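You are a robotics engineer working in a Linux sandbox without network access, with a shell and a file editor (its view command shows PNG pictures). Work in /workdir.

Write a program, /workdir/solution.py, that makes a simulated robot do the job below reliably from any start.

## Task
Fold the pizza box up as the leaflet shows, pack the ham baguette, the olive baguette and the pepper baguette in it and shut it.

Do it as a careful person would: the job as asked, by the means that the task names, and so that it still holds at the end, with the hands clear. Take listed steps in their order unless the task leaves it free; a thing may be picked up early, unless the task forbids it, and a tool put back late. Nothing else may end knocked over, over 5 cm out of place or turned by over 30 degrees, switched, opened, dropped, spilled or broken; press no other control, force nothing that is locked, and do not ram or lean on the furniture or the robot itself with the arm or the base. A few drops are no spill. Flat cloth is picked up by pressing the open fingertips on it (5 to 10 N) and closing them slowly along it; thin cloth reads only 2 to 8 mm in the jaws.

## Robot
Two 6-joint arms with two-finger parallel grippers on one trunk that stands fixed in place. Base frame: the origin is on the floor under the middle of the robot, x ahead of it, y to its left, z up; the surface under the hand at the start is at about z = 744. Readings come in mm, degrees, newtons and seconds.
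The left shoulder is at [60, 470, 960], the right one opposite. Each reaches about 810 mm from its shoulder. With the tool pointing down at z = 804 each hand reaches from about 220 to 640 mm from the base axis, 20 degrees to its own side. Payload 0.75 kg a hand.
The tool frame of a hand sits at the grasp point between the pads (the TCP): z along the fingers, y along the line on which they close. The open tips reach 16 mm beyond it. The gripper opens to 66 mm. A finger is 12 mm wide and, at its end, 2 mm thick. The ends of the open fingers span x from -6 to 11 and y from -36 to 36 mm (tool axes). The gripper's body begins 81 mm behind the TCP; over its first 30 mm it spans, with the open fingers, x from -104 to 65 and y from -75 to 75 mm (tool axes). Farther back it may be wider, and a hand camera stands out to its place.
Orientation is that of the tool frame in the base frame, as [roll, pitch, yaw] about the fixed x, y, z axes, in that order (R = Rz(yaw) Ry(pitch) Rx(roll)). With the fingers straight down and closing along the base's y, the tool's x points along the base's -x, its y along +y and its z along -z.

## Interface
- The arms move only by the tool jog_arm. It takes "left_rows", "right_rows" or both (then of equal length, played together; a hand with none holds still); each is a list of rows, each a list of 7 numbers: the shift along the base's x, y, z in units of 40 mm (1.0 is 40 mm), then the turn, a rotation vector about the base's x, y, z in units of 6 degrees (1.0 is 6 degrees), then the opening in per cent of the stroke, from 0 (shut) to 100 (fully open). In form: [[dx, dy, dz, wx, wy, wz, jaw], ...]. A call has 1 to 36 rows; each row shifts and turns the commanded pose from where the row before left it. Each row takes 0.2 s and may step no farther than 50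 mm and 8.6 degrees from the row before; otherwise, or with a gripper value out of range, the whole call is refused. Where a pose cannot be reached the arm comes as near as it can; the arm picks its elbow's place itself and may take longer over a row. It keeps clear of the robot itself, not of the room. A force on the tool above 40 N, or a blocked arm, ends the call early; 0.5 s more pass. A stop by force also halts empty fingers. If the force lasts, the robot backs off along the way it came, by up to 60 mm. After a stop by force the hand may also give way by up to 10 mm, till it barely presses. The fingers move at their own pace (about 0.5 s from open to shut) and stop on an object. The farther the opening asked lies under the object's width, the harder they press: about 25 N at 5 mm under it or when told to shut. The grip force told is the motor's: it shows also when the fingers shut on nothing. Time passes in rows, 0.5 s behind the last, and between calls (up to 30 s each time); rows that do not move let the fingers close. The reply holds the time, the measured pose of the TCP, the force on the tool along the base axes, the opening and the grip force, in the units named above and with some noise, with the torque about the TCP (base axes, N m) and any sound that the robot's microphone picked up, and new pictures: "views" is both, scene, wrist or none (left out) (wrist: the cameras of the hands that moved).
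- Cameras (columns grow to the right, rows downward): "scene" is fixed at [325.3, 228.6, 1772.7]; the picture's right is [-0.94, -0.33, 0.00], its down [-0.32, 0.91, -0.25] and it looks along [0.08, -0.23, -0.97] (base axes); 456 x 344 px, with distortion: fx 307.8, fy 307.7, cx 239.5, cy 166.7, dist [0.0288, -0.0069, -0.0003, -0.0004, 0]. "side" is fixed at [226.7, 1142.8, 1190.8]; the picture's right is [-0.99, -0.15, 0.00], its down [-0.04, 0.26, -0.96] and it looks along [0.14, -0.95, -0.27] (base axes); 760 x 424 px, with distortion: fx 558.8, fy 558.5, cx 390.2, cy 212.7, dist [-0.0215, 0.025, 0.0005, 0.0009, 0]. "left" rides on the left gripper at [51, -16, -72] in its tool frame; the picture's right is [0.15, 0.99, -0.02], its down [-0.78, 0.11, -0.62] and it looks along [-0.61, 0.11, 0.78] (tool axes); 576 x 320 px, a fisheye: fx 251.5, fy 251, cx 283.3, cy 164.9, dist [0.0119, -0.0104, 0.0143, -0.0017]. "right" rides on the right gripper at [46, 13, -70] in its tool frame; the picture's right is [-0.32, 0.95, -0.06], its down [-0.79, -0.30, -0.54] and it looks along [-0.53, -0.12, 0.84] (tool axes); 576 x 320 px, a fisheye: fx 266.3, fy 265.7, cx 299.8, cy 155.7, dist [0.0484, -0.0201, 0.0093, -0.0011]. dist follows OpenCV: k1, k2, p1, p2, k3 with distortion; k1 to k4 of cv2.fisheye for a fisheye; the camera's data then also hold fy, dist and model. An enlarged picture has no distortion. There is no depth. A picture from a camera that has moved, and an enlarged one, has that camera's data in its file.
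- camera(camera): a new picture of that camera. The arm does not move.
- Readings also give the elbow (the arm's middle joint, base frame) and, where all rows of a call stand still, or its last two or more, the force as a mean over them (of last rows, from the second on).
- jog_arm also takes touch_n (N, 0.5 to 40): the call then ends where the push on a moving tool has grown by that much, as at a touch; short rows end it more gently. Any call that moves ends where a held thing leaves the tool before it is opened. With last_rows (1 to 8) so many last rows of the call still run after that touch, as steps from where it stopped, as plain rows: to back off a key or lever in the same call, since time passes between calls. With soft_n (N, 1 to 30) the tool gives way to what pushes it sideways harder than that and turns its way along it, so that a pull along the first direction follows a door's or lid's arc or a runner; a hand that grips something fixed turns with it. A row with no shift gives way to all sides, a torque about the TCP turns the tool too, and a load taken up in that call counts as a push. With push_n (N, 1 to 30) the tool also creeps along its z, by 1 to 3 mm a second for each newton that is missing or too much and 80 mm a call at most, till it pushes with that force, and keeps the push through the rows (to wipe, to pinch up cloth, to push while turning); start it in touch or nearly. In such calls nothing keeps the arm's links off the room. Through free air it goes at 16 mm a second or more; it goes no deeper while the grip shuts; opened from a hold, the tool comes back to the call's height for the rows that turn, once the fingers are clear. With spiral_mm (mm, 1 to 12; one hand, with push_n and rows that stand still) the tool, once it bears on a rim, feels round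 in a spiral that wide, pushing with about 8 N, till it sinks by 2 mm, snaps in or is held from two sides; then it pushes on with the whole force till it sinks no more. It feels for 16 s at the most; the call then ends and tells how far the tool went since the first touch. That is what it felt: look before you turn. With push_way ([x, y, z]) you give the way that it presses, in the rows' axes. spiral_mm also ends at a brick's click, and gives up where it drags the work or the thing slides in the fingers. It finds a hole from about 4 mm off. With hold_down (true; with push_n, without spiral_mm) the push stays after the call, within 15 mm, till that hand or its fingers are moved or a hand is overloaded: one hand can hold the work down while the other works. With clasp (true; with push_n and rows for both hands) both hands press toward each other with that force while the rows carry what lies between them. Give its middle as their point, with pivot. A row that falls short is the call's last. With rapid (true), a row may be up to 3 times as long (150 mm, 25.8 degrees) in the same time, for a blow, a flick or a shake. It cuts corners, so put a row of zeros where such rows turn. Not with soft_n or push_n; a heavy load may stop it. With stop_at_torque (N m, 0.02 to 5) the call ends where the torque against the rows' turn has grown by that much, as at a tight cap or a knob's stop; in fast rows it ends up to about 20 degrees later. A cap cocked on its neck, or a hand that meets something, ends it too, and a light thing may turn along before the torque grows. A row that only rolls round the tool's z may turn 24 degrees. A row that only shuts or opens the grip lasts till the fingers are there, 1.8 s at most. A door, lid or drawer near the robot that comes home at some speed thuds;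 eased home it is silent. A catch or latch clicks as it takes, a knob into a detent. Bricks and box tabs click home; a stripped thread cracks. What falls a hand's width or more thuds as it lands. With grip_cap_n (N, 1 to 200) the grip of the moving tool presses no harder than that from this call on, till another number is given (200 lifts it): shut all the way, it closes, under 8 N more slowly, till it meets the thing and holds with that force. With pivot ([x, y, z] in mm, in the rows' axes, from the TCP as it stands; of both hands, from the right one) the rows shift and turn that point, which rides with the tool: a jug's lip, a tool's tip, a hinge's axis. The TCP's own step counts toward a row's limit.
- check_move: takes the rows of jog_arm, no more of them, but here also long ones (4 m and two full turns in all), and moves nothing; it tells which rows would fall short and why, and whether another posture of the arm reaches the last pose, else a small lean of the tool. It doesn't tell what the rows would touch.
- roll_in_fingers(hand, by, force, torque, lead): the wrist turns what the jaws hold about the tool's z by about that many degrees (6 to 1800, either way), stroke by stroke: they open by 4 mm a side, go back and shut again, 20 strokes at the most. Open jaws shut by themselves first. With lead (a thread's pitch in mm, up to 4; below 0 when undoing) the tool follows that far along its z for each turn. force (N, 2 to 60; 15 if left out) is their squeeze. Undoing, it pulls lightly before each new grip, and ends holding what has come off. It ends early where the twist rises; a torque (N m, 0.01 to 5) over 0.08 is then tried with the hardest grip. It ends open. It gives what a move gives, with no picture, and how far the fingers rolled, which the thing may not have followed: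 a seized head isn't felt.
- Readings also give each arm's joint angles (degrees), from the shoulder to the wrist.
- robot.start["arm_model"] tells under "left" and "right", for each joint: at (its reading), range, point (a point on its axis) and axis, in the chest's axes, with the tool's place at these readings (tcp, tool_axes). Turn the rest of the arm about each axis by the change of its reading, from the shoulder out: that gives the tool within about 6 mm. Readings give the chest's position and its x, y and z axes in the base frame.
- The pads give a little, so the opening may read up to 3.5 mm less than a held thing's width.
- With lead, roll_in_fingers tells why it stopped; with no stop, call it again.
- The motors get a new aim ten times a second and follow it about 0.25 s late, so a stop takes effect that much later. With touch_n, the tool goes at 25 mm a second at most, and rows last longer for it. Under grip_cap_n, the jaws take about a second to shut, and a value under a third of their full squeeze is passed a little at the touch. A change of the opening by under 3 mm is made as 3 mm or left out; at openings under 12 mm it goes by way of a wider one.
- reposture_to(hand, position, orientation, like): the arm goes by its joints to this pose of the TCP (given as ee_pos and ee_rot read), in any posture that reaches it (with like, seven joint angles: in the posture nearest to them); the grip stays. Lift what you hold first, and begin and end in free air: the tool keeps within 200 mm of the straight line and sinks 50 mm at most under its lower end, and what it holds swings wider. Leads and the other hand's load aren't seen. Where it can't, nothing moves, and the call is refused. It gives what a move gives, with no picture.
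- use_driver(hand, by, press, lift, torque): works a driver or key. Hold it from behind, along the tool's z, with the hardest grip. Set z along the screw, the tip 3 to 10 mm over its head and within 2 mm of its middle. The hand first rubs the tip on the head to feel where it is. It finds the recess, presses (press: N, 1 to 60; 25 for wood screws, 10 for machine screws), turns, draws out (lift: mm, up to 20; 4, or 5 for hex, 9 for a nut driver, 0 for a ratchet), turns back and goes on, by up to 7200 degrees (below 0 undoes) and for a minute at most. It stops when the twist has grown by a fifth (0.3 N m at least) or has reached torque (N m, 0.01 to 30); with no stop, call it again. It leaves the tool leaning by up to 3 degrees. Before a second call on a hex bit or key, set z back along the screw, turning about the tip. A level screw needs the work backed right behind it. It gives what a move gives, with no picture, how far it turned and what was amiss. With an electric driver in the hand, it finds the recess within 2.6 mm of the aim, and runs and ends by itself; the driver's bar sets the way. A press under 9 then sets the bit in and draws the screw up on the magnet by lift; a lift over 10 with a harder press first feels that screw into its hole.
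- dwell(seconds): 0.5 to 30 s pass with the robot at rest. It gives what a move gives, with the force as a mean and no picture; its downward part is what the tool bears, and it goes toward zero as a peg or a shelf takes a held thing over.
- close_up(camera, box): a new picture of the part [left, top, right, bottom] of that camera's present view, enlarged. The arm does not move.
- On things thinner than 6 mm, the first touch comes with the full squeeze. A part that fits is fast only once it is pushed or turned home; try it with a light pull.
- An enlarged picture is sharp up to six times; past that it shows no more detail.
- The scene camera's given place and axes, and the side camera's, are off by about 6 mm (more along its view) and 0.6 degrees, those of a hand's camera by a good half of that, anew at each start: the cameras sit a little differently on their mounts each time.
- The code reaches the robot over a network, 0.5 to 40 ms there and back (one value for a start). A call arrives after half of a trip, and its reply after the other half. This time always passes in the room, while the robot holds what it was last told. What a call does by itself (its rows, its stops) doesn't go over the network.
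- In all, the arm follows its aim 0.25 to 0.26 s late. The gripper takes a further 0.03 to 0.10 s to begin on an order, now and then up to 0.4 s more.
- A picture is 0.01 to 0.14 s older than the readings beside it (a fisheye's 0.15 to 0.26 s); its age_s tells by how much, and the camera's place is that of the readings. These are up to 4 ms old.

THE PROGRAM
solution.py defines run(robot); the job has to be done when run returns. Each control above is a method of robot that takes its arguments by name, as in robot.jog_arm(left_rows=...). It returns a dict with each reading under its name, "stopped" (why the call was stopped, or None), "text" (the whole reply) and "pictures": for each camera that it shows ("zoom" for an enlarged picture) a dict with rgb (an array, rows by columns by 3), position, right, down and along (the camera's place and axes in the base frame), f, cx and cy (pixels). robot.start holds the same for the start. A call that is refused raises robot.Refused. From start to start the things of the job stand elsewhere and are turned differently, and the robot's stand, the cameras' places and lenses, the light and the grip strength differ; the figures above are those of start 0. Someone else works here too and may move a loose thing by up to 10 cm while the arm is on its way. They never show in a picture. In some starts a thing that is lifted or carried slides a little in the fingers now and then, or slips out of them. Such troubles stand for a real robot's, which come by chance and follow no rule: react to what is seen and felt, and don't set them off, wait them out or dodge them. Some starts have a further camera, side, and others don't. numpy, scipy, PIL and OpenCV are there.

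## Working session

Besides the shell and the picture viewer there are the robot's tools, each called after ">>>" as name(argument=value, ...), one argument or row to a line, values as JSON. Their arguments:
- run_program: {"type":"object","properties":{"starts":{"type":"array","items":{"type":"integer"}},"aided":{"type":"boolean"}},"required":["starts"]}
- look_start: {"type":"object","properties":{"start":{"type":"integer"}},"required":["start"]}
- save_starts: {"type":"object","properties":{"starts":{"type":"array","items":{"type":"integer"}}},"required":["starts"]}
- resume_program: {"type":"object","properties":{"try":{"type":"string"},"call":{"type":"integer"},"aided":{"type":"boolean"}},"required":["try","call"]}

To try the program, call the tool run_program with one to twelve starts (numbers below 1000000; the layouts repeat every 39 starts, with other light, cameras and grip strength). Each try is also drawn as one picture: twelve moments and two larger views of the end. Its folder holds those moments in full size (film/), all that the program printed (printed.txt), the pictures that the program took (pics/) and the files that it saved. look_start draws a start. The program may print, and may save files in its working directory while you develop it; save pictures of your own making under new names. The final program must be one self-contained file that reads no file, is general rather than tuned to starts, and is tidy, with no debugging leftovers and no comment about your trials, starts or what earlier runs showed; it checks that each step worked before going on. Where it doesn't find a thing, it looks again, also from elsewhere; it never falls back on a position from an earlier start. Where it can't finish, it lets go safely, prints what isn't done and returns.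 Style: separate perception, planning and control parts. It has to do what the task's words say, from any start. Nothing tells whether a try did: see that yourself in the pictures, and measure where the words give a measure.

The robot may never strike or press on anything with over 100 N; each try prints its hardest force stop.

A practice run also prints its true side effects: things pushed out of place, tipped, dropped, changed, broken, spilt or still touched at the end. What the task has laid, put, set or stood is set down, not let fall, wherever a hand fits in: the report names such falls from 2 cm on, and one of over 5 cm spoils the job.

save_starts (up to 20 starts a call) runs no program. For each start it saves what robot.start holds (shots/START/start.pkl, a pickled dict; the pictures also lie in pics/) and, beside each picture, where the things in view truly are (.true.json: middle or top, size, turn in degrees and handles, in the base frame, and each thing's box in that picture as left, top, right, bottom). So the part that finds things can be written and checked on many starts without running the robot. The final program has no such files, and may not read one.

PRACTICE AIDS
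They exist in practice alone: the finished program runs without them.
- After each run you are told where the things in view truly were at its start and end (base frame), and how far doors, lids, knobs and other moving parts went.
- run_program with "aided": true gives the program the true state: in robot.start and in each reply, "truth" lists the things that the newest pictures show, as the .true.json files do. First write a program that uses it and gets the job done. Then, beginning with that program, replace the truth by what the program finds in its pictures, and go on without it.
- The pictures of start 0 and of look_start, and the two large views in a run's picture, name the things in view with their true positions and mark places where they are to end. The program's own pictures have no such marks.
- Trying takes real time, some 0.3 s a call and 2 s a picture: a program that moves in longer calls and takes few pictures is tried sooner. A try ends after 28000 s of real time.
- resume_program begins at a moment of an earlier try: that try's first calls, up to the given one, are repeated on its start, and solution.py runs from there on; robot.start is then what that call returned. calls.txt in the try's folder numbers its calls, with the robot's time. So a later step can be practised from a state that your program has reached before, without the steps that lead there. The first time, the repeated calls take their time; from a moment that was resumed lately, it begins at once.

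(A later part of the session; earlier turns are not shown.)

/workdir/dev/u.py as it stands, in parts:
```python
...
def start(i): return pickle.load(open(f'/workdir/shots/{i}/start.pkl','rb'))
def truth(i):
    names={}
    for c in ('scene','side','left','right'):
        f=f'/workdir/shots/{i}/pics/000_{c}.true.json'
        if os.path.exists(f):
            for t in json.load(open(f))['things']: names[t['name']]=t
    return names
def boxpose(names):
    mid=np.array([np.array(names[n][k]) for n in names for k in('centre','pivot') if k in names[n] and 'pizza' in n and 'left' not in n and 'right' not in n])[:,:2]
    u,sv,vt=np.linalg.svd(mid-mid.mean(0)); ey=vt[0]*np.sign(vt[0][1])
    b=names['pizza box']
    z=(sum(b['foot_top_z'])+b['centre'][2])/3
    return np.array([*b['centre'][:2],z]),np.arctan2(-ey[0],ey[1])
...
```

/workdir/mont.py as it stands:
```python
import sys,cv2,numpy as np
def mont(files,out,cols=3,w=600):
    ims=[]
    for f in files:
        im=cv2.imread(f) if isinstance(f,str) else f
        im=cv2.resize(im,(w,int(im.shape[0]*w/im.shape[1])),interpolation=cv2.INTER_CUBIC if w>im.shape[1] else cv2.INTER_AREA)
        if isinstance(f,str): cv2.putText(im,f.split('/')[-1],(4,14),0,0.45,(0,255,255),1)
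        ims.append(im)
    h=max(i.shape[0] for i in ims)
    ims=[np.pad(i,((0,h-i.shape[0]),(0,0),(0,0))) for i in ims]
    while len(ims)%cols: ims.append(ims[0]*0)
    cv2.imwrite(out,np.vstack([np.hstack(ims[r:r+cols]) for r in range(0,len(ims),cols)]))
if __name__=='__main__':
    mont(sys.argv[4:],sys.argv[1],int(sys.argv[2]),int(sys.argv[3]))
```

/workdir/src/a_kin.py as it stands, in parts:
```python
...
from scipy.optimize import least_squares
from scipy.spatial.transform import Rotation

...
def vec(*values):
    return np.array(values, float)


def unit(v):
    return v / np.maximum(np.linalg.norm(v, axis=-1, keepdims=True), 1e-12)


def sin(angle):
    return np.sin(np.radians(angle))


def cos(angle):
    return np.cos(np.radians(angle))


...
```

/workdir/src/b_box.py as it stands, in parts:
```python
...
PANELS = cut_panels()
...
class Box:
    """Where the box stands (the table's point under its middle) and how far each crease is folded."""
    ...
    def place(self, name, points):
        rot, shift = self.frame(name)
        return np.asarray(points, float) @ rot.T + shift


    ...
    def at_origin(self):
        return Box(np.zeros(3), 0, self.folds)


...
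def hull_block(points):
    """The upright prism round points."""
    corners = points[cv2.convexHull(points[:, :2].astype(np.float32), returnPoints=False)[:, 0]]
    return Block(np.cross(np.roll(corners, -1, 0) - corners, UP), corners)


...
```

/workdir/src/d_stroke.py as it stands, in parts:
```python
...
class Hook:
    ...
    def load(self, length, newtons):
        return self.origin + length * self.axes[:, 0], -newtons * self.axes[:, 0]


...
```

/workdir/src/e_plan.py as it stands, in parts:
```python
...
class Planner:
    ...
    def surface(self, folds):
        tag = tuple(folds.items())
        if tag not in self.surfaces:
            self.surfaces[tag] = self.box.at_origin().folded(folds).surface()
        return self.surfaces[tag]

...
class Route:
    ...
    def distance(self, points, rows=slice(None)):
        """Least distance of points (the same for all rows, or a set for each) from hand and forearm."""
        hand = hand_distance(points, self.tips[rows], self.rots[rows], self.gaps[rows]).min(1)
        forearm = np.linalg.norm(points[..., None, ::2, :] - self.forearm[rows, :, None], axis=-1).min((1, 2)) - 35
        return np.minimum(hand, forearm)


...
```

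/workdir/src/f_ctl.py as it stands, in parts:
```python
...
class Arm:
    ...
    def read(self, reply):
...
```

```bash
cd /workdir && cat dev/dbg.py dev/u.py mk last dry py; cat dev/why.py
```

```text
import pickle
np.set_printoptions(precision=1,suppress=True,linewidth=170)
LOG=[];EXTRA={};OUT=open('out.txt','w')
def say(*a): print(*a,file=OUT,flush=True)
_call=Rig.call
def _logged(self,control,**kw):
    r=_call(self,control,**kw); self.last=r
    for t in r.get('truth',[]):
        EXTRA[t['name']]=t
        if t['name'][10:] in NAMES: TF[NAMES[t['name'][10:]]]=t['now']
    LOG.append(dict({k:v for k,v in r.items() if k!='pictures'},name=control,kw=kw,TF=dict(TF),extra=dict(EXTRA),st={h:dict(q=a.q,q_read=a.q_read,q_aim=a.q_aim,sense=a.sense,travel=a.travel,sent=a.sent,gap=a.gap,mean=a.servo.mean.copy(),cov=a.servo.cov.copy(),zero=a.zero_error,push=a.push.copy(),pose=a.pose,aim=(a.aim.tip,a.aim.rot)) for h,a in self.arms.items()}))
    ex=[l for l in r['text'].split('\n') if l and not l.startswith(('left_','right_','chest','time','truth')) and 'joints allow' not in l and l!='taken' and 'of its own' not in l or 'sound' in l or 'heard' in l]
    if ex: say('  #',len(LOG),ex)
    return r
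Rig.call=_logged
def savelog(): pickle.dump(LOG,open('log.pkl','wb'))
def _proj(p,X):
    d=np.asarray(X,float)-p['position']; return np.array([p['f']*(d@p['right'])/(d@p['along'])+p['cx'],p['f']*(d@p['down'])/(d@p['along'])+p['cy']]),d@p['along']
SHORT={'right side':'Rs','left side':'Ls','right front ear':'Rfe','left front ear':'Lfe','right back ear':'Rbe','left back ear':'Lbe','front wall':'fw','wall top':'wt','inner wall':'iw','back wall':'bw','lid':'lid','left lid wing':'Lw','right lid wing':'Rw','lid flap':'flap'}
def tstate(r):
    t={x['name']:x for x in r.get('truth',[])}; b=t.get('pizza box',{})
    return (f"box {b['centre'][0]:.0f},{b['centre'][1]:.0f},{wrap(b['yaw']-180):.0f} "+(f"t{b['tilt']} " if b['tilt'] else '') if b else '')+' '.join(f"{s}={t['pizza box '+n]['now']:.3g}" for n,s in SHORT.items() if 'pizza box '+n in t and abs(t['pizza box '+n]['now'])>.5)
def keep(p,name):
    cv2.imwrite(f's_{len(LOG):03d}_{name}.png',p['rgb'][:,:,::-1]); pickle.dump({k:v for k,v in p.items() if k!='rgb'},open(f's_{len(LOG):03d}_{name}.pkl','wb'))
def snap(rig,name,at,size=250,cam='side',arm=None):
    if not hasattr(rig,'_c'): rig._c=dict(rig.robot.start['pictures'])
    if cam in HANDS: r=rig.call('camera',camera=cam); keep(r['pictures'][cam],name)
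    else:
        if cam not in rig._c: rig._c[cam]=rig.call('camera',camera=cam)['pictures'][cam]
        p=rig._c[cam]; u,z=_proj(p,at); H,W=p['rgb'].shape[:2]; w=min(W/2,size/2*p['f']/z); h=w*H/W
        u=np.clip(u,[w,h],[W-w,H-h])
        r=rig.call('close_up',camera=cam,box=[int(u[0]-w),int(u[1]-h),int(u[0]+w),int(u[1]+h)]); keep(r['pictures']['zoom'],name)
    say(len(LOG),name,tstate(r),*([] if arm is None else ['| err',arm.pose[0]-arm.aim.tip,'F',arm.force,'w',arm.width]))
NAMES={'right side':'near','left side':'far','right front ear':'near front ear','left front ear':'far front ear','right back ear':'near back ear','left back ear':'far back ear','front wall':'front','wall top':'rim','inner wall':'inner','back wall':'back','lid':'lid','left lid wing':'far wing','right lid wing':'near wing','lid flap':'flap'}
TF=dict.fromkeys(PANELS,0.)
def truebox(r):
    t={x['name']:x for x in r['truth']}; b=t['pizza box']; seen={m:t['pizza box '+n] for n,m in NAMES.items() if 'pizza box '+n in t}
    TF.update({m:v['now'] for m,v in seen.items()})
    z=(sum(b['foot_top_z'])+b['centre'][2])/3-1.6
    def ok(m):
        p=PANELS[m][0]; return p=='base' or p in seen and ok(p)
    f=lambda x:np.concatenate([x[:2]-b['centre'][:2],[wrap(x[2]-b['yaw']+180)]]+[(Box([*x[:2],z],x[2],TF).place(m,PANELS[m][1])-v['pivot'])[:2] for m,v in seen.items() if ok(m)])
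    x=least_squares(f,[*b['centre'][:2],wrap(b['yaw']-180)]).x; return Box([*x[:2],z],x[2],TF)
def tbox(rig):
    b=truebox(rig.last); return b.origin,b.yaw
PREV={}
def delta(r):
    o=[]
    for w in tstate(r).replace('box ','box=').split():
        k,_,v=w.partition('=')
        if k=='box' or not v: ch=PREV.get(k)!=v
        else: ch=abs(float(PREV.get(k,0))-float(v))>1.5; w=f'{k}={float(v):.0f}'
        if ch: PREV[k]=v; o.append(w)
    return ' '.join(o)
def tell(rig,name,arm):
    say(len(LOG),name,delta(rig.last),'|',' '.join(f'{v:.0f}' for v in (arm.pose[0]-arm.aim.tip)@rz(EXTRA['box'][1])),f'w{arm.width:.0f} g{rig.last.get(arm.name+"_gripper_force",0):.0f} p{np.linalg.norm(arm.push):.0f}')
def ang(rig,s):
    t={x['name']:x for x in rig.last.get('truth',[])}
    for n,k in SHORT.items():
        if k==s and 'pizza box '+n in t: return t['pizza box '+n]['now']
    return np.nan
RESUME=None
_init=Rig.__init__
def _resumed(self,robot):
    self.last=robot.start
    if RESUME is None: return _init(self,robot)
    robot.start.setdefault('arm_model',RESUME['arm_model']); _init(self,robot); LOG.extend([None]*RESUME['n']); TF.update(RESUME['TF']); EXTRA.update(RESUME['extra']); self._c=RESUME['cams']
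    for h,a in self.arms.items():
        s=RESUME['st'][h]; a.q_aim,a.sense,a.sent,a.gap,a.servo.mean,a.servo.cov,a.zero_error=[s[k] for k in('q_aim','sense','sent','gap','mean','cov','zero')]; a.push=s.get('push',np.zeros(3))
Rig.__init__=_resumed

import time
def trueroom(t,box):
    z=box.origin[2]; bl=[PLATFORM]; pts=[box.surface(),box.surface()+vec(0,-120,0)]
    for n in('leaflet','baking tray'):
        if n in t:
            c=vec(*t[n]['centre'][:2],z); sz=vec(*t[n]['size']); sz[2]=max(sz[2],28)
            bl.append(upright_block(c,t[n]['yaw'],sz,n=='leaflet')); pts.append([(c+rz(t[n]['yaw'])@(sz*vec(a,b,0))) for a in(-.5,.5) for b in(-.5,.5)])
    return Room(bl,hull_block(np.concatenate(pts)))
_wh=Planner.with_holder
def _wh2(self,strokes,*a,**k):
    t=time.process_time(); p=_wh(self,strokes,*a,**k)
    say(f' plan {strokes[0].touches[0]} P={len(self.places)} {time.process_time()-t:.1f}s',*([None] if p.box is None else [f'{p.cost:.1f}',p.box.origin[:2].round(),round(p.box.yaw),p.hands[0],f'sc{p.strokes[0].cost:.1f}',p.strokes[0].keys[1].tip[:2].round(),'hold',p.strokes[1].keys[0].tip[:2],p.strokes[1].keys[0].rot[:2,2]])); return p
Planner.with_holder=_wh2
SNAP=set()
def _note(self,key,arm):
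    tell(self.rig,(key.mark or 'end')+f" t{self.rig.last.get('time',0):.0f}",arm)
    if key.mark in SNAP: snap(self.rig,key.mark,arm.pose[0],300)
Job.note=_note
def truelook(self):
    self.box=truebox(self.rig.last); EXTRA['box']=(self.box.origin,self.box.yaw)
def aided(robot):
    job=Job(robot); rig=job.rig; L,R=rig.arms.values(); Job.look=truelook
    EXTRA.update({t['name']:t for t in robot.start['truth']})
    EXTRA.setdefault('leaflet',{'centre': [703.0, -77.0, 864.0], 'size': [420.0, 193.0, 265.0], 'yaw': -78.0})
    job.look(); EXTRA.setdefault('box0',EXTRA['box']); job.room=trueroom(EXTRA,Box(*EXTRA['box0']))
    if RESUME is None:
        R.zero_error=vec(1.97,.5,-.3,-5.24,-.8,4.6); L.zero_error=vec(-1.33,.25,-.5,4.6,.73,-.8)
        for p,pl in zip(([380,-200,900],[300,-330,850],[450,-300,900]),([380,200,900],[300,130,850],[450,150,900])):
            rig.play({R:R.line([Key(vec(*p),rz(40)@DOWN,66,step=35)]),L:L.line([Key(vec(*pl),lean(-55,10)@rz(-35)@DOWN,66,step=35)])},free=True)
    return job
import pickle,json,numpy as np,cv2,os,sys
sys.path.insert(0,'/workdir')
from mont import mont
np.set_printoptions(precision=2,suppress=True,linewidth=170)
def start(i): return pickle.load(open(f'/workdir/shots/{i}/start.pkl','rb'))
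def truth(i):
    names={}
    for c in ('scene','side','left','right'):
        f=f'/workdir/shots/{i}/pics/000_{c}.true.json'
        if os.path.exists(f):
            for t in json.load(open(f))['things']: names[t['name']]=t
    return names
def boxpose(names):
    mid=np.array([np.array(names[n][k]) for n in names for k in('centre','pivot') if k in names[n] and 'pizza' in n and 'left' not in n and 'right' not in n])[:,:2]
    u,sv,vt=np.linalg.svd(mid-mid.mean(0)); ey=vt[0]*np.sign(vt[0][1])
    b=names['pizza box']
    z=(sum(b['foot_top_z'])+b['centre'][2])/3
    return np.array([*b['centre'][:2],z]),np.arctan2(-ey[0],ey[1])
def loadpic(f):
    p=json.load(open(f.replace('.png','.json')))
    for k in('position','right','down','along','dist'):
        if k in p:p[k]=np.array(p[k],float)
    p['rgb']=cv2.imread(f)[:,:,::-1].copy(); return p
def proj(p,X):
    d=np.asarray(X,float)-p['position']; x=d@p['right'];y=d@p['down'];z=d@p['along']
    m=p.get('model')
    if m=='fisheye':
        r=np.hypot(x,y)+1e-9; t=np.arctan2(r,z);k=p['dist']; td=t*(1+k[0]*t**2+k[1]*t**4+k[2]*t**6+k[3]*t**8); a=x/r*td;b=y/r*td
    else:
        a=x/z;b=y/z
        if m=='radial':
            k=p['dist'];r2=a*a+b*b;s=1+k[0]*r2+k[1]*r2**2+k[4]*r2**3
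            a,b=a*s+2*k[2]*a*b+k[3]*(r2+2*a*a),b*s+k[2]*(r2+2*b*b)+2*k[3]*a*b
    return np.stack([p['f']*a+p['cx'],p.get('fy',p['f'])*b+p['cy']],-1)
def rect(p,o,eu,ev,w,h):
    u,v=np.meshgrid(np.arange(w),np.arange(h)); X=np.array(o,float)+u[...,None]*np.array(eu,float)+v[...,None]*np.array(ev,float)
    m=proj(p,X).astype('f4'); return cv2.remap(p['rgb'],m[...,0],m[...,1],cv2.INTER_CUBIC)[:,:,::-1].copy()
#!/bin/bash
cd /workdir; cat src/[a-y]_*.py dev/dbg.py > solution.py
[ -n "$RES" ] && python3 dev/res.py $RES >> solution.py
cat "$@" >> solution.py; python3 -m py_compile solution.py
#!/bin/bash
cd /workdir; D=$(ls -d runs/* | sort -V | tail -1); echo $D; cat $D/out.txt | tr -s ' ' | sed 's/\.0\([], ]\)/\1/g'; tail -5 $D/printed.txt; ls $D/s_*png >/dev/null 2>&1 && ./py mont.py /tmp/m.png ${1:-4} ${2:-480} $(ls $D/s_*${3}*.png | sort -V)
./py dev/dry.py ${S:-12} 2>&1 | tail -${T:-8} | grep -v "^ *[~^]*$"
#!/bin/bash
rm -f /tmp/m.png
PYTHONPATH=/workdir:/workdir/dev:$PYTHONPATH exec python3 "$@"
import glob,pickle,os
from dev.u import start,truth,boxpose
os.makedirs('/tmp/dry',exist_ok=True); os.chdir('/tmp/dry')
exec(''.join(open(f).read() for f in sorted(glob.glob('/workdir/src/[a-y]_*.py')))+open('/workdir/dev/dbg.py').read())
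np.set_printoptions(precision=0)
CH={h:Chain([60,470 if h=='left' else -470,960]) for h in HANDS}
TRAY=dict(dict.fromkeys(PANELS,0.),**{k:89. for k in('far','near',*FRONT)},**{'far back ear':75,'near back ear':75})
def room_of(n):
    t=truth(n); o,a=boxpose(t); t.setdefault('leaflet',{'centre': [703.0, -77.0, 864.0], 'size': [420.0, 193.0, 265.0], 'yaw': -78.0}); return trueroom(t,Box(o-1.6*UP,np.degrees(a)))
def why(box,room,hand,strokes,show=None):
    P=Planner(CH,room,box); rows=[]
    for i,s in enumerate(strokes):
        tips,rots,gaps=s.poses(); q=CH[hand].solve(P.everywhere(tips)[0],box.rot@rots); pts=hand_points(tips,rots,gaps)
        sf=np.array([P.surface(k.folds) for k in s.keys]); card=np.where(sf[...,2]>CARD,hand_distance(sf,tips,rots,gaps,spared_points(s.touches)),999).min(1)
        w=box.origin+pts@box.rot.T
        rows.append((np.nan_to_num(np.minimum(q-JOINT_LOW,JOINT_HIGH-q),nan=-99).min(),i,np.c_[q,tips,gaps,card,pts[:,8:,2].min(1),room.clearance(w).min(1),room.inset(w[:,:4]).min(1)],posture_cost(q),P.cost(hand,s)))
    r=max(rows,key=lambda r:r[0]) if show is None else rows[show]
    print('variant',r[1],'margin',round(r[0]),r[3],r[4],'| q, tip, gap, card, floor, room, inset'); print(np.nan_to_num(r[2],nan=999).round().astype(int))
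```

```bash
cd /workdir && cat dev/dry.py dev/res.py dev/e18.py dev/e17.py dev/fit0.py mont.py; cat shots/4/pics/000_scene.true.json | python3 -c "
import json,sys
d=json.load(sys.stdin)
for t in d['things']:
    if 'pizza box ' not in t['name'] or 'lid flap' in t['name']: print(t)
print([k for k in d])"
```

```text
# kinematic dry run of solution.py: catches reach errors and typos
import sys,os,pickle,numpy as np
from dev.u import start,truth
n=int(sys.argv[1]) if len(sys.argv)>1 else 12
os.makedirs(f'/tmp/dry/{n}',exist_ok=True); src=open('/workdir/solution.py').read(); os.chdir(f'/tmp/dry/{n}')
exec(compile(src,'/workdir/solution.py','exec'))
T=[0]
class Fake:
    def __init__(s):
        s.start=start(n); t=truth(n)
        if os.path.exists('/workdir/dev/rooms.pkl'):
            for k,v in pickle.load(open('/workdir/dev/rooms.pkl','rb'))[n].items(): t.setdefault(k,v)
        s.start['truth']=list(t.values()) if RESUME is None else []
    def __getattr__(s,k):
        def f(**kw):
            T[0]+=kw.get('seconds',0)+(k=='jog_arm')*(.5+.2*len(kw.get('left_rows',kw.get('right_rows',[]))))
            return dict(text='',time=T[0],stopped=None,pictures=dict(s.start['pictures'],zoom=s.start['pictures']['scene']))
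        return f
_play=Rig.play
def play(self,paths,**kw):
    kw.pop('free',None); _play(self,paths,**kw)
    for a in paths: a.q_read=a.q_aim.copy(); a.width=a.gap
Rig.play=play
MAX={}
_rk=Job.run_keys
def rk(self,w,keys,*a):
    _rk(self,w,keys,*a)
    for k in keys:
        for p,v in k.folds.items(): MAX[p]=max(MAX.get(p,0),v)
    self.box=self.box.folded({p:90 if p in('front','rim','inner') else .57*v for p,v in MAX.items()})
    if 'inner' in MAX: self.box=self.box.folded({p:89 for p in('far','near','far front ear','near front ear')})
Job.run_keys=rk; Job.note=lambda *a:None
_tl=truelook
def truelook(self):
    if self.box is None:
        if RESUME is None: _tl(self)
        else: self.box=Box(*EXTRA['box'],TF)
def snap(*a,**k): pass
try: run(Fake()); print('dry ok',len(LOG),'calls',round(T[0]),'s')
finally: print(open('out.txt').read(),end='')
# emits the state of run RUN after call N as source, for resume_program
import sys,pickle,glob,base64,zlib
run,n=sys.argv[1].split(':'); d=glob.glob(f'/workdir/runs/{run}*')[0]; L=pickle.load(open(d+'/log.pkl','rb')); e=L[int(n)-1]
s=pickle.load(open(f"/workdir/shots/{int(d.split('start')[1].split('_')[0])%39}/start.pkl",'rb'))
print("RESUME=pickle.loads(__import__('zlib').decompress(__import__('base64').b64decode(%r)))"%base64.b64encode(zlib.compress(pickle.dumps(dict(n=int(n),st=e['st'],extra=e.get('extra'),TF=e.get('TF',{}),arm_model=s['arm_model'],cams={k:dict(v,rgb=v['rgb']*0) for k,v in s['pictures'].items() if k in('scene','side')})))))
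def run(robot):
    try:
        job=aided(robot); b=job.box.at_origin()
        SNAP.update(('set',))
        p=Planner(job.rig.chains,job.room,job.box).in_turn([stop_strokes(),swing_strokes(b),tuck_strokes(b)],('left','right','left')); say(p.cost,[s.cost for s in p.strokes])
        job.shut(p)
        job.rig.call('dwell',seconds=30)
    finally:
        snap(job.rig,'end',job.box.at(0,0,30),400); snap(job.rig,'end',0,cam='left'); savelog()
def run(robot):
    try:
        job=aided(robot)
        job.fold(ear_strokes,('near back ear','far back ear'),80)
        job.fold(back_strokes,('back',),25)
        snap(job.rig,'back',job.box.at(0,-100,100),500)
        job.fold(wing_strokes,('near wing','far wing'),45)
        job.fold(pinch_strokes,('near wing','far wing'),86)
        job.fold(flap_strokes,('flap',),45)
    finally:
        snap(job.rig,'end',job.box.at(0,-100,100),500); savelog()
from dev.u import *
from dev.lib0 import *
from scipy.optimize import least_squares
from scipy.ndimage import map_coordinates
import glob
exec(open('/workdir/dev/kin0.py').read())
np.set_printoptions(precision=2)
HALF=[[(0,196.4),(33,196.4)],[(36,199.2),(66,199.2)],[(69,196.4),(86,196.4),(88.5,156)],[(96,152.3),(128,152.3),(137.9,132.5),(137.9,95)],[(139.5,92),(139.5,-92)],[(137.9,-95),(137.9,-129),(128,-147.5),(100,-147.5)],[(102.5,-156.5),(112,-166.5),(120.5,-180),(127.2,-194),(127.2,-304.3),(89,-318)],[(81,-329),(70.7,-365.3),(0,-365.3)]]
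def outline(step=4):
    P=[];N=[]
    for c in HALF:
        for a,b in zip(c,c[1:]):
            a,b=np.array(a),np.array(b); L=np.linalg.norm(b-a); n=max(1,int(L/step)); t=(b-a)/L
            for i in range(n):
                for s in(1,-1):
                    p=a+(b-a)*(i+.5)/n; P.append([s*p[0],p[1],0]); N.append([-s*t[1],t[0],0])
    return np.array(P),np.array(N)
OP,ON=outline()
def samp(im,uv): return map_coordinates(im,[uv[...,1],uv[...,0]],order=1,cval=np.nan)
def moved(p,x,piv):
    R=Rot.from_rotvec(np.radians(x[3:])).as_matrix(); q=dict(p)
    q['position']=piv+R@(p['position']-piv)+x[:3]
    for k in('right','down','along'): q[k]=R@p[k]
    return q
def match(p,P,N,rng,H=1.6):
    im=cv2.GaussianBlur(p['rgb'].astype('f4'),(0,0),0.7); ch=(im[...,0]-im[...,2])/(im[...,0]+im[...,2]+10); lum=im.max(2)
    vis=((p['position']-P)*N).sum(1)>0
    X=P+np.outer(np.where(vis,-H,H),[0,0,1]); T=np.cross(N,[0,0,1])
    u=proj(p,X); t=proj(p,X+T)-u; n=np.c_[t[:,1],-t[:,0]]; n/=np.linalg.norm(n,axis=1)[:,None]; n*=np.sign(((proj(p,X+N)-u)*n).sum(1))[:,None]
    s=np.arange(-rng-3,rng+3.01,.5); uv=u[:,None]+s[None,:,None]*n[:,None]
    c=samp(ch,uv); l=samp(lum,uv)
    g=(c[:,4:-8]-c[:,8:-4]); ok=(c[:,:-12]>.15)&(c[:,12:]<.1)&(l[:,12:]>70)&(l[:,:-12]>60)
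    g=np.nan_to_num(g); sc=np.where(ok,g,0)*(1-.3*(s[6:-6]/rng)**2); k=np.clip(sc.argmax(1),1,g.shape[1]-2); i=np.arange(len(k)); good=sc[i,k]>.05
    a,b,cc=g[i,k-1],g[i,k],g[i,k+1]; d=s[6:-6][k]+np.clip(.25*(a-cc)/np.minimum(a-2*b+cc,-1e-6),-.5,.5)
    return X[good],(u+d[:,None]*n)[good],n[good]
def pnp(p,o,a,piv,x0=np.zeros(6)):
    P=OP@rz(np.degrees(a)).T+o;N=ON@rz(np.degrees(a)).T; x=x0.copy()
    for rng in(30,20,12,6,3,3):
        X,u,n=match(moved(p,x,piv),P,N,rng)
        f=lambda x:np.r_[((proj(moved(p,x,piv),X)-u)*n).sum(1),(x-x0)*[.1,.1,.1,.2,.2,.2]*rng/6]
        r=least_squares(f,x,loss='cauchy',f_scale=rng/5); x=r.x
    sd=np.sqrt(np.diag(np.linalg.inv(r.jac.T@r.jac+1e-9*np.eye(6))))
    return x,sd,np.median(np.abs(r.fun)),(X,u,n)
import sys,cv2,numpy as np
def mont(files,out,cols=3,w=600):
    ims=[]
    for f in files:
        im=cv2.imread(f) if isinstance(f,str) else f
        im=cv2.resize(im,(w,int(im.shape[0]*w/im.shape[1])),interpolation=cv2.INTER_CUBIC if w>im.shape[1] else cv2.INTER_AREA)
        if isinstance(f,str): cv2.putText(im,f.split('/')[-1],(4,14),0,0.45,(0,255,255),1)
        ims.append(im)
    h=max(i.shape[0] for i in ims)
    ims=[np.pad(i,((0,h-i.shape[0]),(0,0),(0,0))) for i in ims]
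    while len(ims)%cols: ims.append(ims[0]*0)
    cv2.imwrite(out,np.vstack([np.hstack(ims[r:r+cols]) for r in range(0,len(ims),cols)]))
if __name__=='__main__':
    mont(sys.argv[4:],sys.argv[1],int(sys.argv[2]),int(sys.argv[3]))
{'name': 'pizza box', 'centre': [298.0, -197.0, 744.0], 'size': [183.0, 193.0, 3.0], 'yaw': 168.0, 'tilt': 0, 'foot_top_z': [742.0, 745.0], 'box': [215, 147, 305, 234]}
{'name': 'ham baguette', 'centre': [547.0, -14.0, 756.0], 'size': [135.0, 47.0, 20.0], 'yaw': 32.0, 'tilt': 0, 'foot_top_z': [746.0, 766.0], 'box': [132, 142, 178, 169]}
{'name': 'olive baguette', 'centre': [473.0, 127.0, 756.0], 'size': [135.0, 47.0, 20.0], 'yaw': -156.0, 'tilt': 0, 'foot_top_z': [746.0, 766.0], 'box': [105, 191, 132, 212]}
{'name': 'pepper baguette', 'centre': [509.0, 58.0, 756.0], 'size': [135.0, 47.0, 20.0], 'yaw': -173.0, 'tilt': 0, 'foot_top_z': [746.0, 766.0], 'box': [122, 162, 160, 202]}
{'name': 'leaflet', 'centre': [602.0, -463.0, 875.0], 'size': [420.0, 193.0, 265.0], 'yaw': -108.0, 'tilt': 0, 'foot_top_z': [742.0, 1008.0], 'box': [184, -10, 357, 105]}
['time_s', 'things']
```

```bash
cd /workdir && ./py mont.py /tmp/m.png 4 480 shots/{0,6,12,17,20,25,32,34}/pics/000_scene.png shots/12/pics/000_{left,right}.png shots/20/pics/000_{left,right}.png
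```

```text
(no output)
```

View /tmp/m.png

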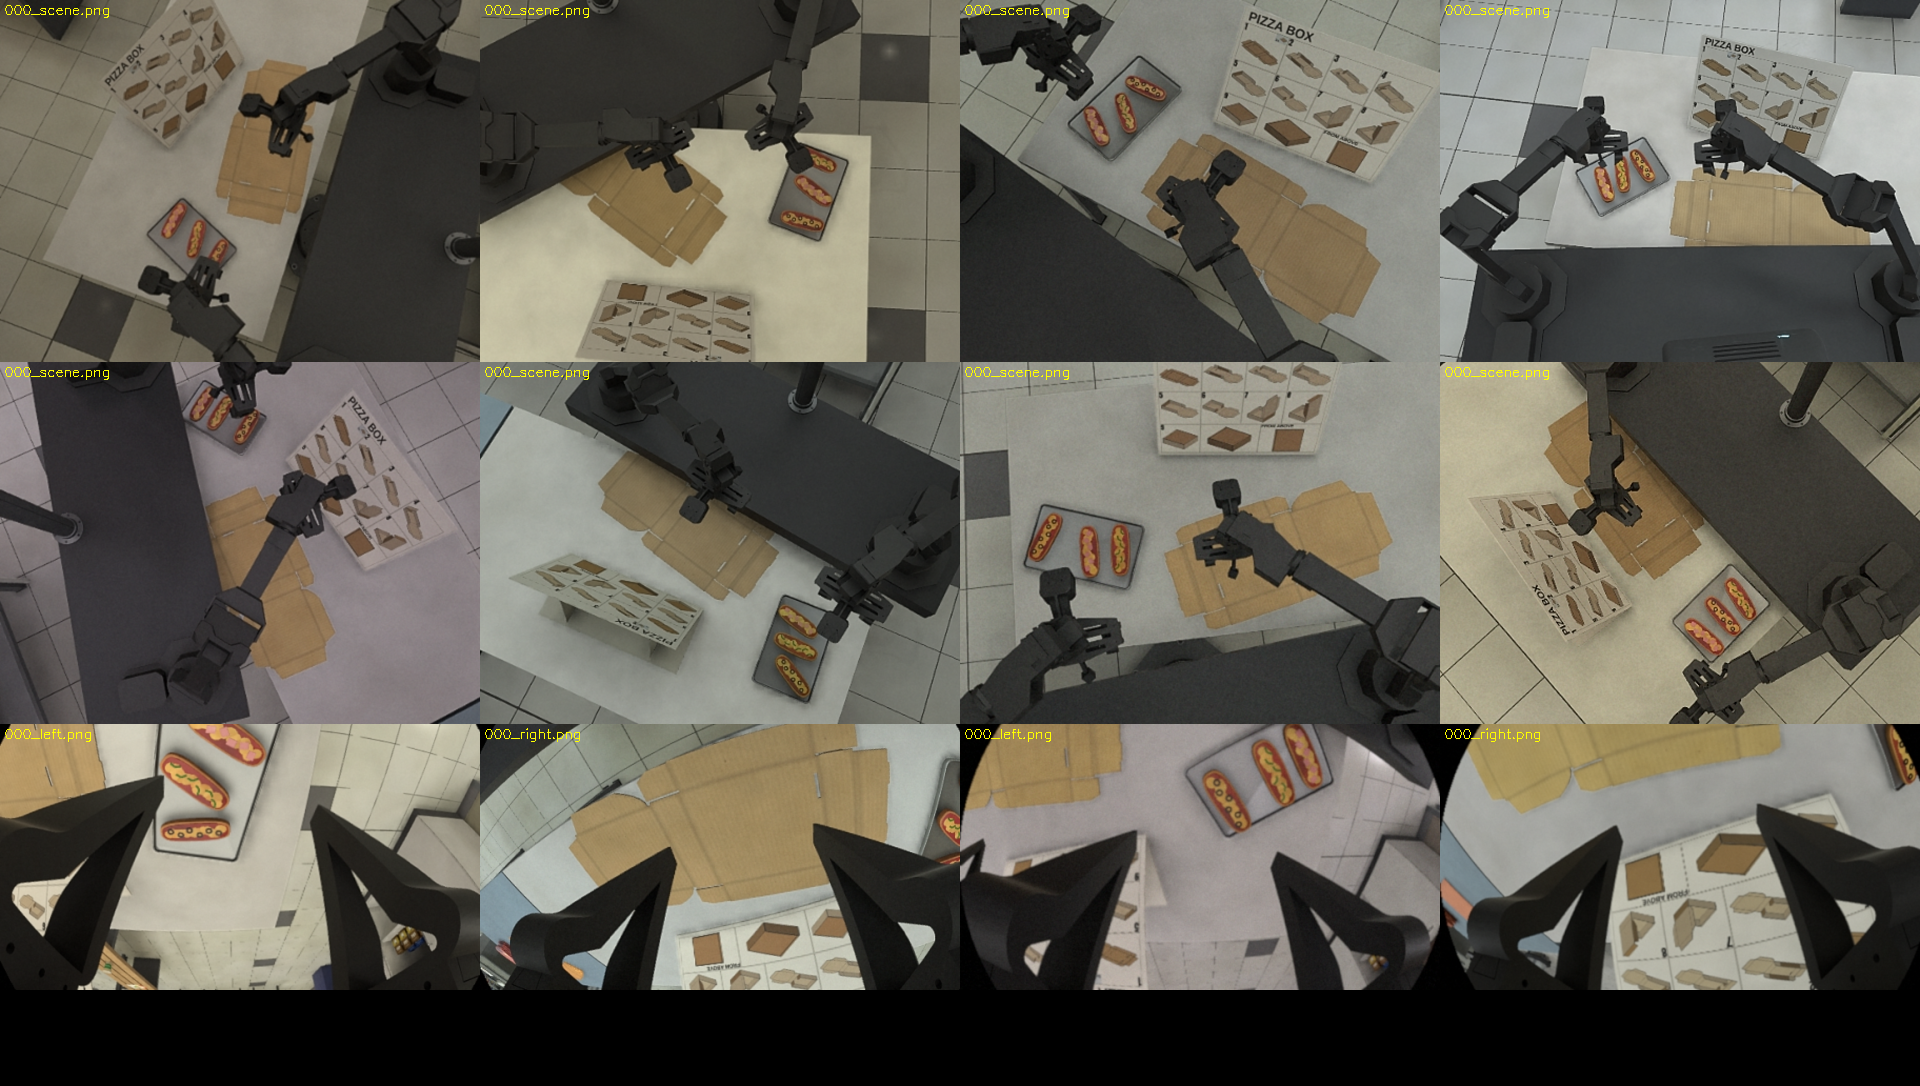

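```bash
cd /workdir && cat > src/c_see.py <<'EOF'


# ======================================================================================
# Perception: pictures, and the things on the table
# ======================================================================================


def grid(*axes):
    return np.stack(np.meshgrid(*axes, indexing="ij"), -1).reshape(-1, len(axes)).astype(float)


def ramp(values, low, high):
    return np.clip((values - low) / (high - low), 0, 1)


def sample(image, pixels):
    return map_coordinates(image, [pixels[..., 1], pixels[..., 0]], order=1)


class Picture:
    """A picture with its camera's pose, and maps of what its pixels show, judged against the table's colour."""

    def __init__(self, data, white=None):
        self.position, self.axes = vec(*data["position"]), np.c_[data["right"], data["down"], data["along"]]
        self.focal, self.centre = vec(data["f"], data.get("fy", data["f"])), vec(data["cx"], data["cy"])
        self.fisheye, self.dist = data.get("model") == "fisheye", data.get("dist", np.zeros(5))
        rgb = cv2.GaussianBlur(np.float32(data["rgb"]), (0, 0), 0.7)
        self.white = self.table_colour(rgb) if white is None else white
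        self.red, self.green, self.blue = np.moveaxis(rgb / self.white + 0.06, -1, 0)
        self.warmth = np.log(self.red / self.blue)
        self.tan = ramp(self.warmth, 0.13, 0.27) * ramp(self.red, 0.26, 0.34)
        self.clear = ramp(self.warmth, 0.27, 0.13) * ramp(self.red, 0.42, 0.52)

    def table_colour(self, rgb):
        pixels = self.project(grid(range(250, 700, 10), range(-450, 450, 10), [TABLE_HEIGHT]))
        colours = np.stack([sample(channel, pixels) for channel in np.moveaxis(rgb, -1, 0)], -1)
        blue = colours[:, 2]
        return np.median(colours[blue >= np.percentile(blue[blue > 0], 75)], axis=0)

    def project(self, points):
        local, k = (points - self.position) @ self.axes, self.dist
        radius = np.hypot(local[..., 0], local[..., 1]) + 1e-9
        if self.fisheye:
            r = np.arctan2(radius, local[..., 2])
            r = r * np.polyval([*k[3::-1], 1], np.minimum(r, 1.5) ** 2)
        else:
            r = radius / np.maximum(local[..., 2], 1)
            r = r * np.polyval([k[4], k[1], k[0], 1], np.minimum(r, 1.2) ** 2)
        return self.centre + self.focal * local[..., :2] * (r / radius)[..., None]

    def scale(self, points):
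        """Pixels to a millimetre."""
        return self.focal[0] / np.linalg.norm(points - self.position, axis=-1)

    def food(self):
        return ramp(self.warmth, 0.6, 0.85)


def posed(points, poses):
    """Points set down at each of several poses (x, y, z, yaw)."""
    c, s = cos(poses[..., 3:]), sin(poses[..., 3:])
    x, y, z = points.T
    return poses[..., None, :3] + np.stack([c * x - s * y, s * x + c * y, z + 0 * c], -1)


class Pattern:
    """Points on a thing, and points beside it, by which it is found in a map of a picture."""

    def __init__(self, inside, outside):
        self.points = np.r_[inside, outside]
        self.weights = np.r_[np.full(len(inside), 1 / len(inside)), np.full(len(outside), -1 / len(outside))]

    def score(self, picture, image, poses):
        return np.concatenate([sample(image, picture.project(posed(self.points, part))) @ self.weights
                               for part in np.array_split(poses, len(poses) // 2000 + 1)])

    def find(self, picture, image, poses, step, swing):
        """The best pose, and its score, from first guesses that lie `step` mm and `swing` degrees apart."""
        moves = grid(*[(-1, 0, 1)] * 2, [0], (-1, 0, 1))
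        scale = picture.scale(poses[:, :3].mean(0))
        for level in range(6):
            scores = self.score(picture, cv2.GaussianBlur(image, (0, 0), scale * max(step / 2, 3)), poses)
            best = poses[np.argsort(-scores)[:24 >> level or 1]]
            step, swing = step / 2, swing / 2
            poses = (best[:, None] + moves * (step, step, 0, swing)).reshape(-1, 4)
        return best[0], scores.max()


def box_pattern(box):
    """The box in its present shape, and the table round it."""
    shape = box.at_origin().surface()
    table = grid(range(-170, 171, 6), range(-400, 231, 6), [0])
    gaps = cKDTree(shape * (1, 1, 0)).query(table)[0]
    panels = [hull_block(box.at_origin().place(name, panel[3])) for name, panel in PANELS.items()]
    table = table[(gaps > 9) & (gaps < 15) & np.all([panel.distance(table) > 0 for panel in panels], axis=0)]
    rim = cKDTree(table).query(shape * (1, 1, 0))
    return Pattern((shape + 12 * unit(shape - table[rim[1]]))[rim[0] < 12][::3], table[::4])


def leaflet_pattern():
    """The leaflet's three rows of drawings, and the paper between them."""
    def on_sheet(places):
        return np.array([(x, rise * cos(60) - LEAFLET[1] / 2, rise * sin(60)) for x, rise in places])

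    drawings = [*product((-153, -50, 48, 150), (140, 225)), *product((-160, -130, -45, -5, 110, 144), (45, 62))]
    paper = [*product((-195, -101, 0, 99, 195), (100, 182, 270)), *product((-90, 50, 72, 180, 198), (25, 50, 75))]
    return Pattern(on_sheet(drawings), on_sheet(paper))


def loaf_outline(length, width, height):
    """Points round a baguette."""
    angles = np.arange(15, 360, 30)
    ends = np.c_[np.sign(cos(angles)) * (length - width) / 2 + width / 2 * cos(angles), width / 2 * sin(angles)]
    points = np.r_[ends, grid(np.linspace(-1, 1, 5) * (length - width) / 2.4, (-width / 2, width / 2))]
    return np.c_[points, np.full(len(points), height)]


TABLE_HEIGHT = 742.0
LEAFLET = vec(420, 193, 265)
LOAF = Pattern(loaf_outline(112, 34, 0), loaf_outline(138, 54, 0))
EOF
sed -i 's/^from scipy.spatial.transform import Rotation/from scipy.spatial import cKDTree\nfrom scipy.spatial.transform import Rotation/' src/a_kin.py
cat > dev/load.py <<'EOF'
import glob,time
from dev.u import *
exec(compile(''.join(open(f).read() for f in sorted(glob.glob('/workdir/src/[a-y]_*.py'))),'/tmp/all.py','exec'))
open('/tmp/all.py','w').write(''.join(open(f).read() for f in sorted(glob.glob('/workdir/src/[a-y]_*.py'))))
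def dots(im,uv,col,k=1,r=1):
    for u in uv.reshape(-1,2):
        if np.all(np.abs(u)<5000): cv2.circle(im,tuple(int(round(v)) for v in (u+.5)*k-.5),r,col,-1)
def big(rgb,k=2): return cv2.resize(np.ascontiguousarray(rgb[:,:,::-1]),None,fx=k,fy=k,interpolation=cv2.INTER_CUBIC)
EOF
cat > /tmp/t.py <<'EOF'
exec(open('/workdir/dev/load.py').read())
BP=box_pattern(Box(np.zeros(3),0)); LP=leaflet_pattern(); print(len(BP.points),(BP.weights>0).sum())
ims=[]
for i in range(39):
    s=start(i); t=truth(i); o,a=boxpose(t); p=Picture(s['pictures']['scene']); t0=time.time()
    b,sb=BP.find(p,p.tan-p.clear,grid(range(200,620,30),range(-400,200,30),[742],range(-180,180,12)),30,12); t1=time.time()
    im=p.tan-p.clear; B=Box(b[:3],b[3])
    for n,pn in PANELS.items(): cv2.fillPoly(im,[np.int32(p.project(B.place(n,pn[3])).round())],0)
    im-=2*cv2.dilate(p.food(),np.ones((5,5)))*(im>0)*0
    l,sl=LP.find(p,im,grid(range(500,950,24),range(-600,400,24),[742],range(-130,-49,10)),24,10)
    print(i,np.round(b-[*o,np.degrees(a)]).astype(int),round(sb,2),'|',l.round().astype(int)[[0,1,3]],round(sl,2),(l[[0,1,3]]-[*t['leaflet']['centre'][:2],t['leaflet']['yaw']]).round() if 'leaflet' in t else '',round(t1-t0,1),round(time.time()-t1,1))
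    im=big(s['pictures']['scene']['rgb'],1); dots(im,p.project(posed(BP.points,b)[BP.weights<0]),(0,255,0)); dots(im,p.project(posed(LP.points,l)[LP.weights>0]),(255,0,0),r=3); ims.append(im)
mont(ims,'/tmp/m.png',8,245)
EOF
./py /tmp/t.py
```

```text
120 47
0 [ 2  1 -4  0] 1.79 | [ 732 -249 -108] 1.77  0.1 0.0
1 [-5 -2  6  0] 1.34 | [657 -91 -96] 1.78  0.1 0.0
2 [ 0 -4  4  0] 1.73 | [ 704 -287  -90] 1.63  0.1 0.0
3 [ 1 13 -2 -1] 1.57 | [741 -97 -92] 1.97  0.1 0.0
4 [-7 -7 -2  0] 1.49 | [ 612 -164  -75] 0.9 [ 10. 299.  33.] 0.1 0.0
5 [ 9  4 -5  0] 1.79 | [ 744 -145  -87] 1.81  0.1 0.0
6 [10 17  8  0] 1.18 | [ 682 -233 -125] 1.51  0.1 0.0
7 [-2 -7  3  0] 1.78 | [752  40 -88] 1.67  0.1 0.0
8 [ 17 -17  10   0] 1.73 | [ 736 -345 -105] 1.77  0.1 0.0
9 [21 10  4 -1] 1.83 | [ 858 -164  -93] 1.84  0.1 0.0
10 [ -1 -12  -3   1] 1.53 | [ 633 -241  -95] 1.26 [ 6. -4.  0.] 0.1 0.0
11 [10 -5 -8  1] 1.73 | [680 -80 -74] 1.49  0.1 0.0
12 [1 2 9 0] 1.82 | [700 -80 -80] 1.73  0.1 0.0
13 [ 7 10  4 -1] 1.16 | [ 661 -297  -93] 1.3  0.1 0.0
14 [  13 -167   -7 -174] 0.95 | [ 675 -275  -80] 1.53  0.1 0.0
15 [ 3 14 -1  1] 1.86 | [ 698 -220  -88] 1.92  0.1 0.0
16 [-7  1 -6  0] 1.75 | [669 -32 -92] 1.75  0.1 0.0
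17 [ 0  2 -5  0] 0.84 | [ 628 -171 -108] 1.15  0.1 0.0
18 [-9 -3  4  0] 1.61 | [ 746 -304  -78] 1.59  0.1 0.0
19 [  28 -159   -4 -179] 1.15 | [626 -58 -84] 1.62  0.1 0.0
20 [ 6 14  1  1] 1.36 | [632 -70 -68] 1.61 [9. 6. 2.] 0.1 0.0
21 [ 0  6 -6  0] 1.58 | [ 653 -190 -109] 1.67  0.1 0.0
22 [-4 -3 -4  0] 1.38 | [ 657 -303  -99] 1.28  0.1 0.0
23 [ 2 -2 -9  0] 1.68 | [ 670  -71 -100] 1.86  0.1 0.0
24 [-4  1  1  0] 1.81 | [ 789 -132  -96] 1.52  0.1 0.0
25 [ 5 -9 -6  1] 1.51 | [ 601 -124  -81] 1.79  0.1 0.0
26 [ 3 -4 -5  0] 1.42 | [ 632 -154  -92] 1.59 [ 5. -2. -0.] 0.1 0.0
27 [ 4 -5  3  1] 1.76 | [ 700 -150  -85] 1.31  0.1 0.0
28 [-10   4   7   0] 1.52 | [725 -83 -80] 1.93  0.1 0.0
29 [-6  5 -3  0] 1.75 | [ 638 -274  -93] 1.51  0.1 0.0
30 [ 1 -1 -4  0] 1.33 | [ 742 -286 -107] 1.88  0.1 0.0
31 [ -1 -12  -7   0] 1.61 | [ 607 -384  -90] 1.75  0.1 0.0
32 [13  0 -6  0] 1.82 | [ 774 -307 -104] 1.62  0.1 0.0
33 [ -6 -18   7   0] 1.62 | [ 712 -316  -84] 1.82  0.1 0.0
34 [-16  -8  -9   1] 1.49 | [ 556 -129  -95] 1.59 [-16.  -5.  -0.] 0.1 0.0
35 [ 8 -4 -8  1] 1.72 | [786 -94 -77] 1.95  0.1 0.0
36 [ 8  0 -1  1] 1.46 | [ 639 -169 -105] 1.57 [ 4.  1. -1.] 0.1 0.0
37 [  4 -11  -5   1] 1.77 | [ 643 -392 -110] 1.38 [ 2. -0. -4.] 0.1 0.0
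38 [-8 10  5  0] 1.63 | [ 658 -194  -94] 1.92  0.1 0.0
```

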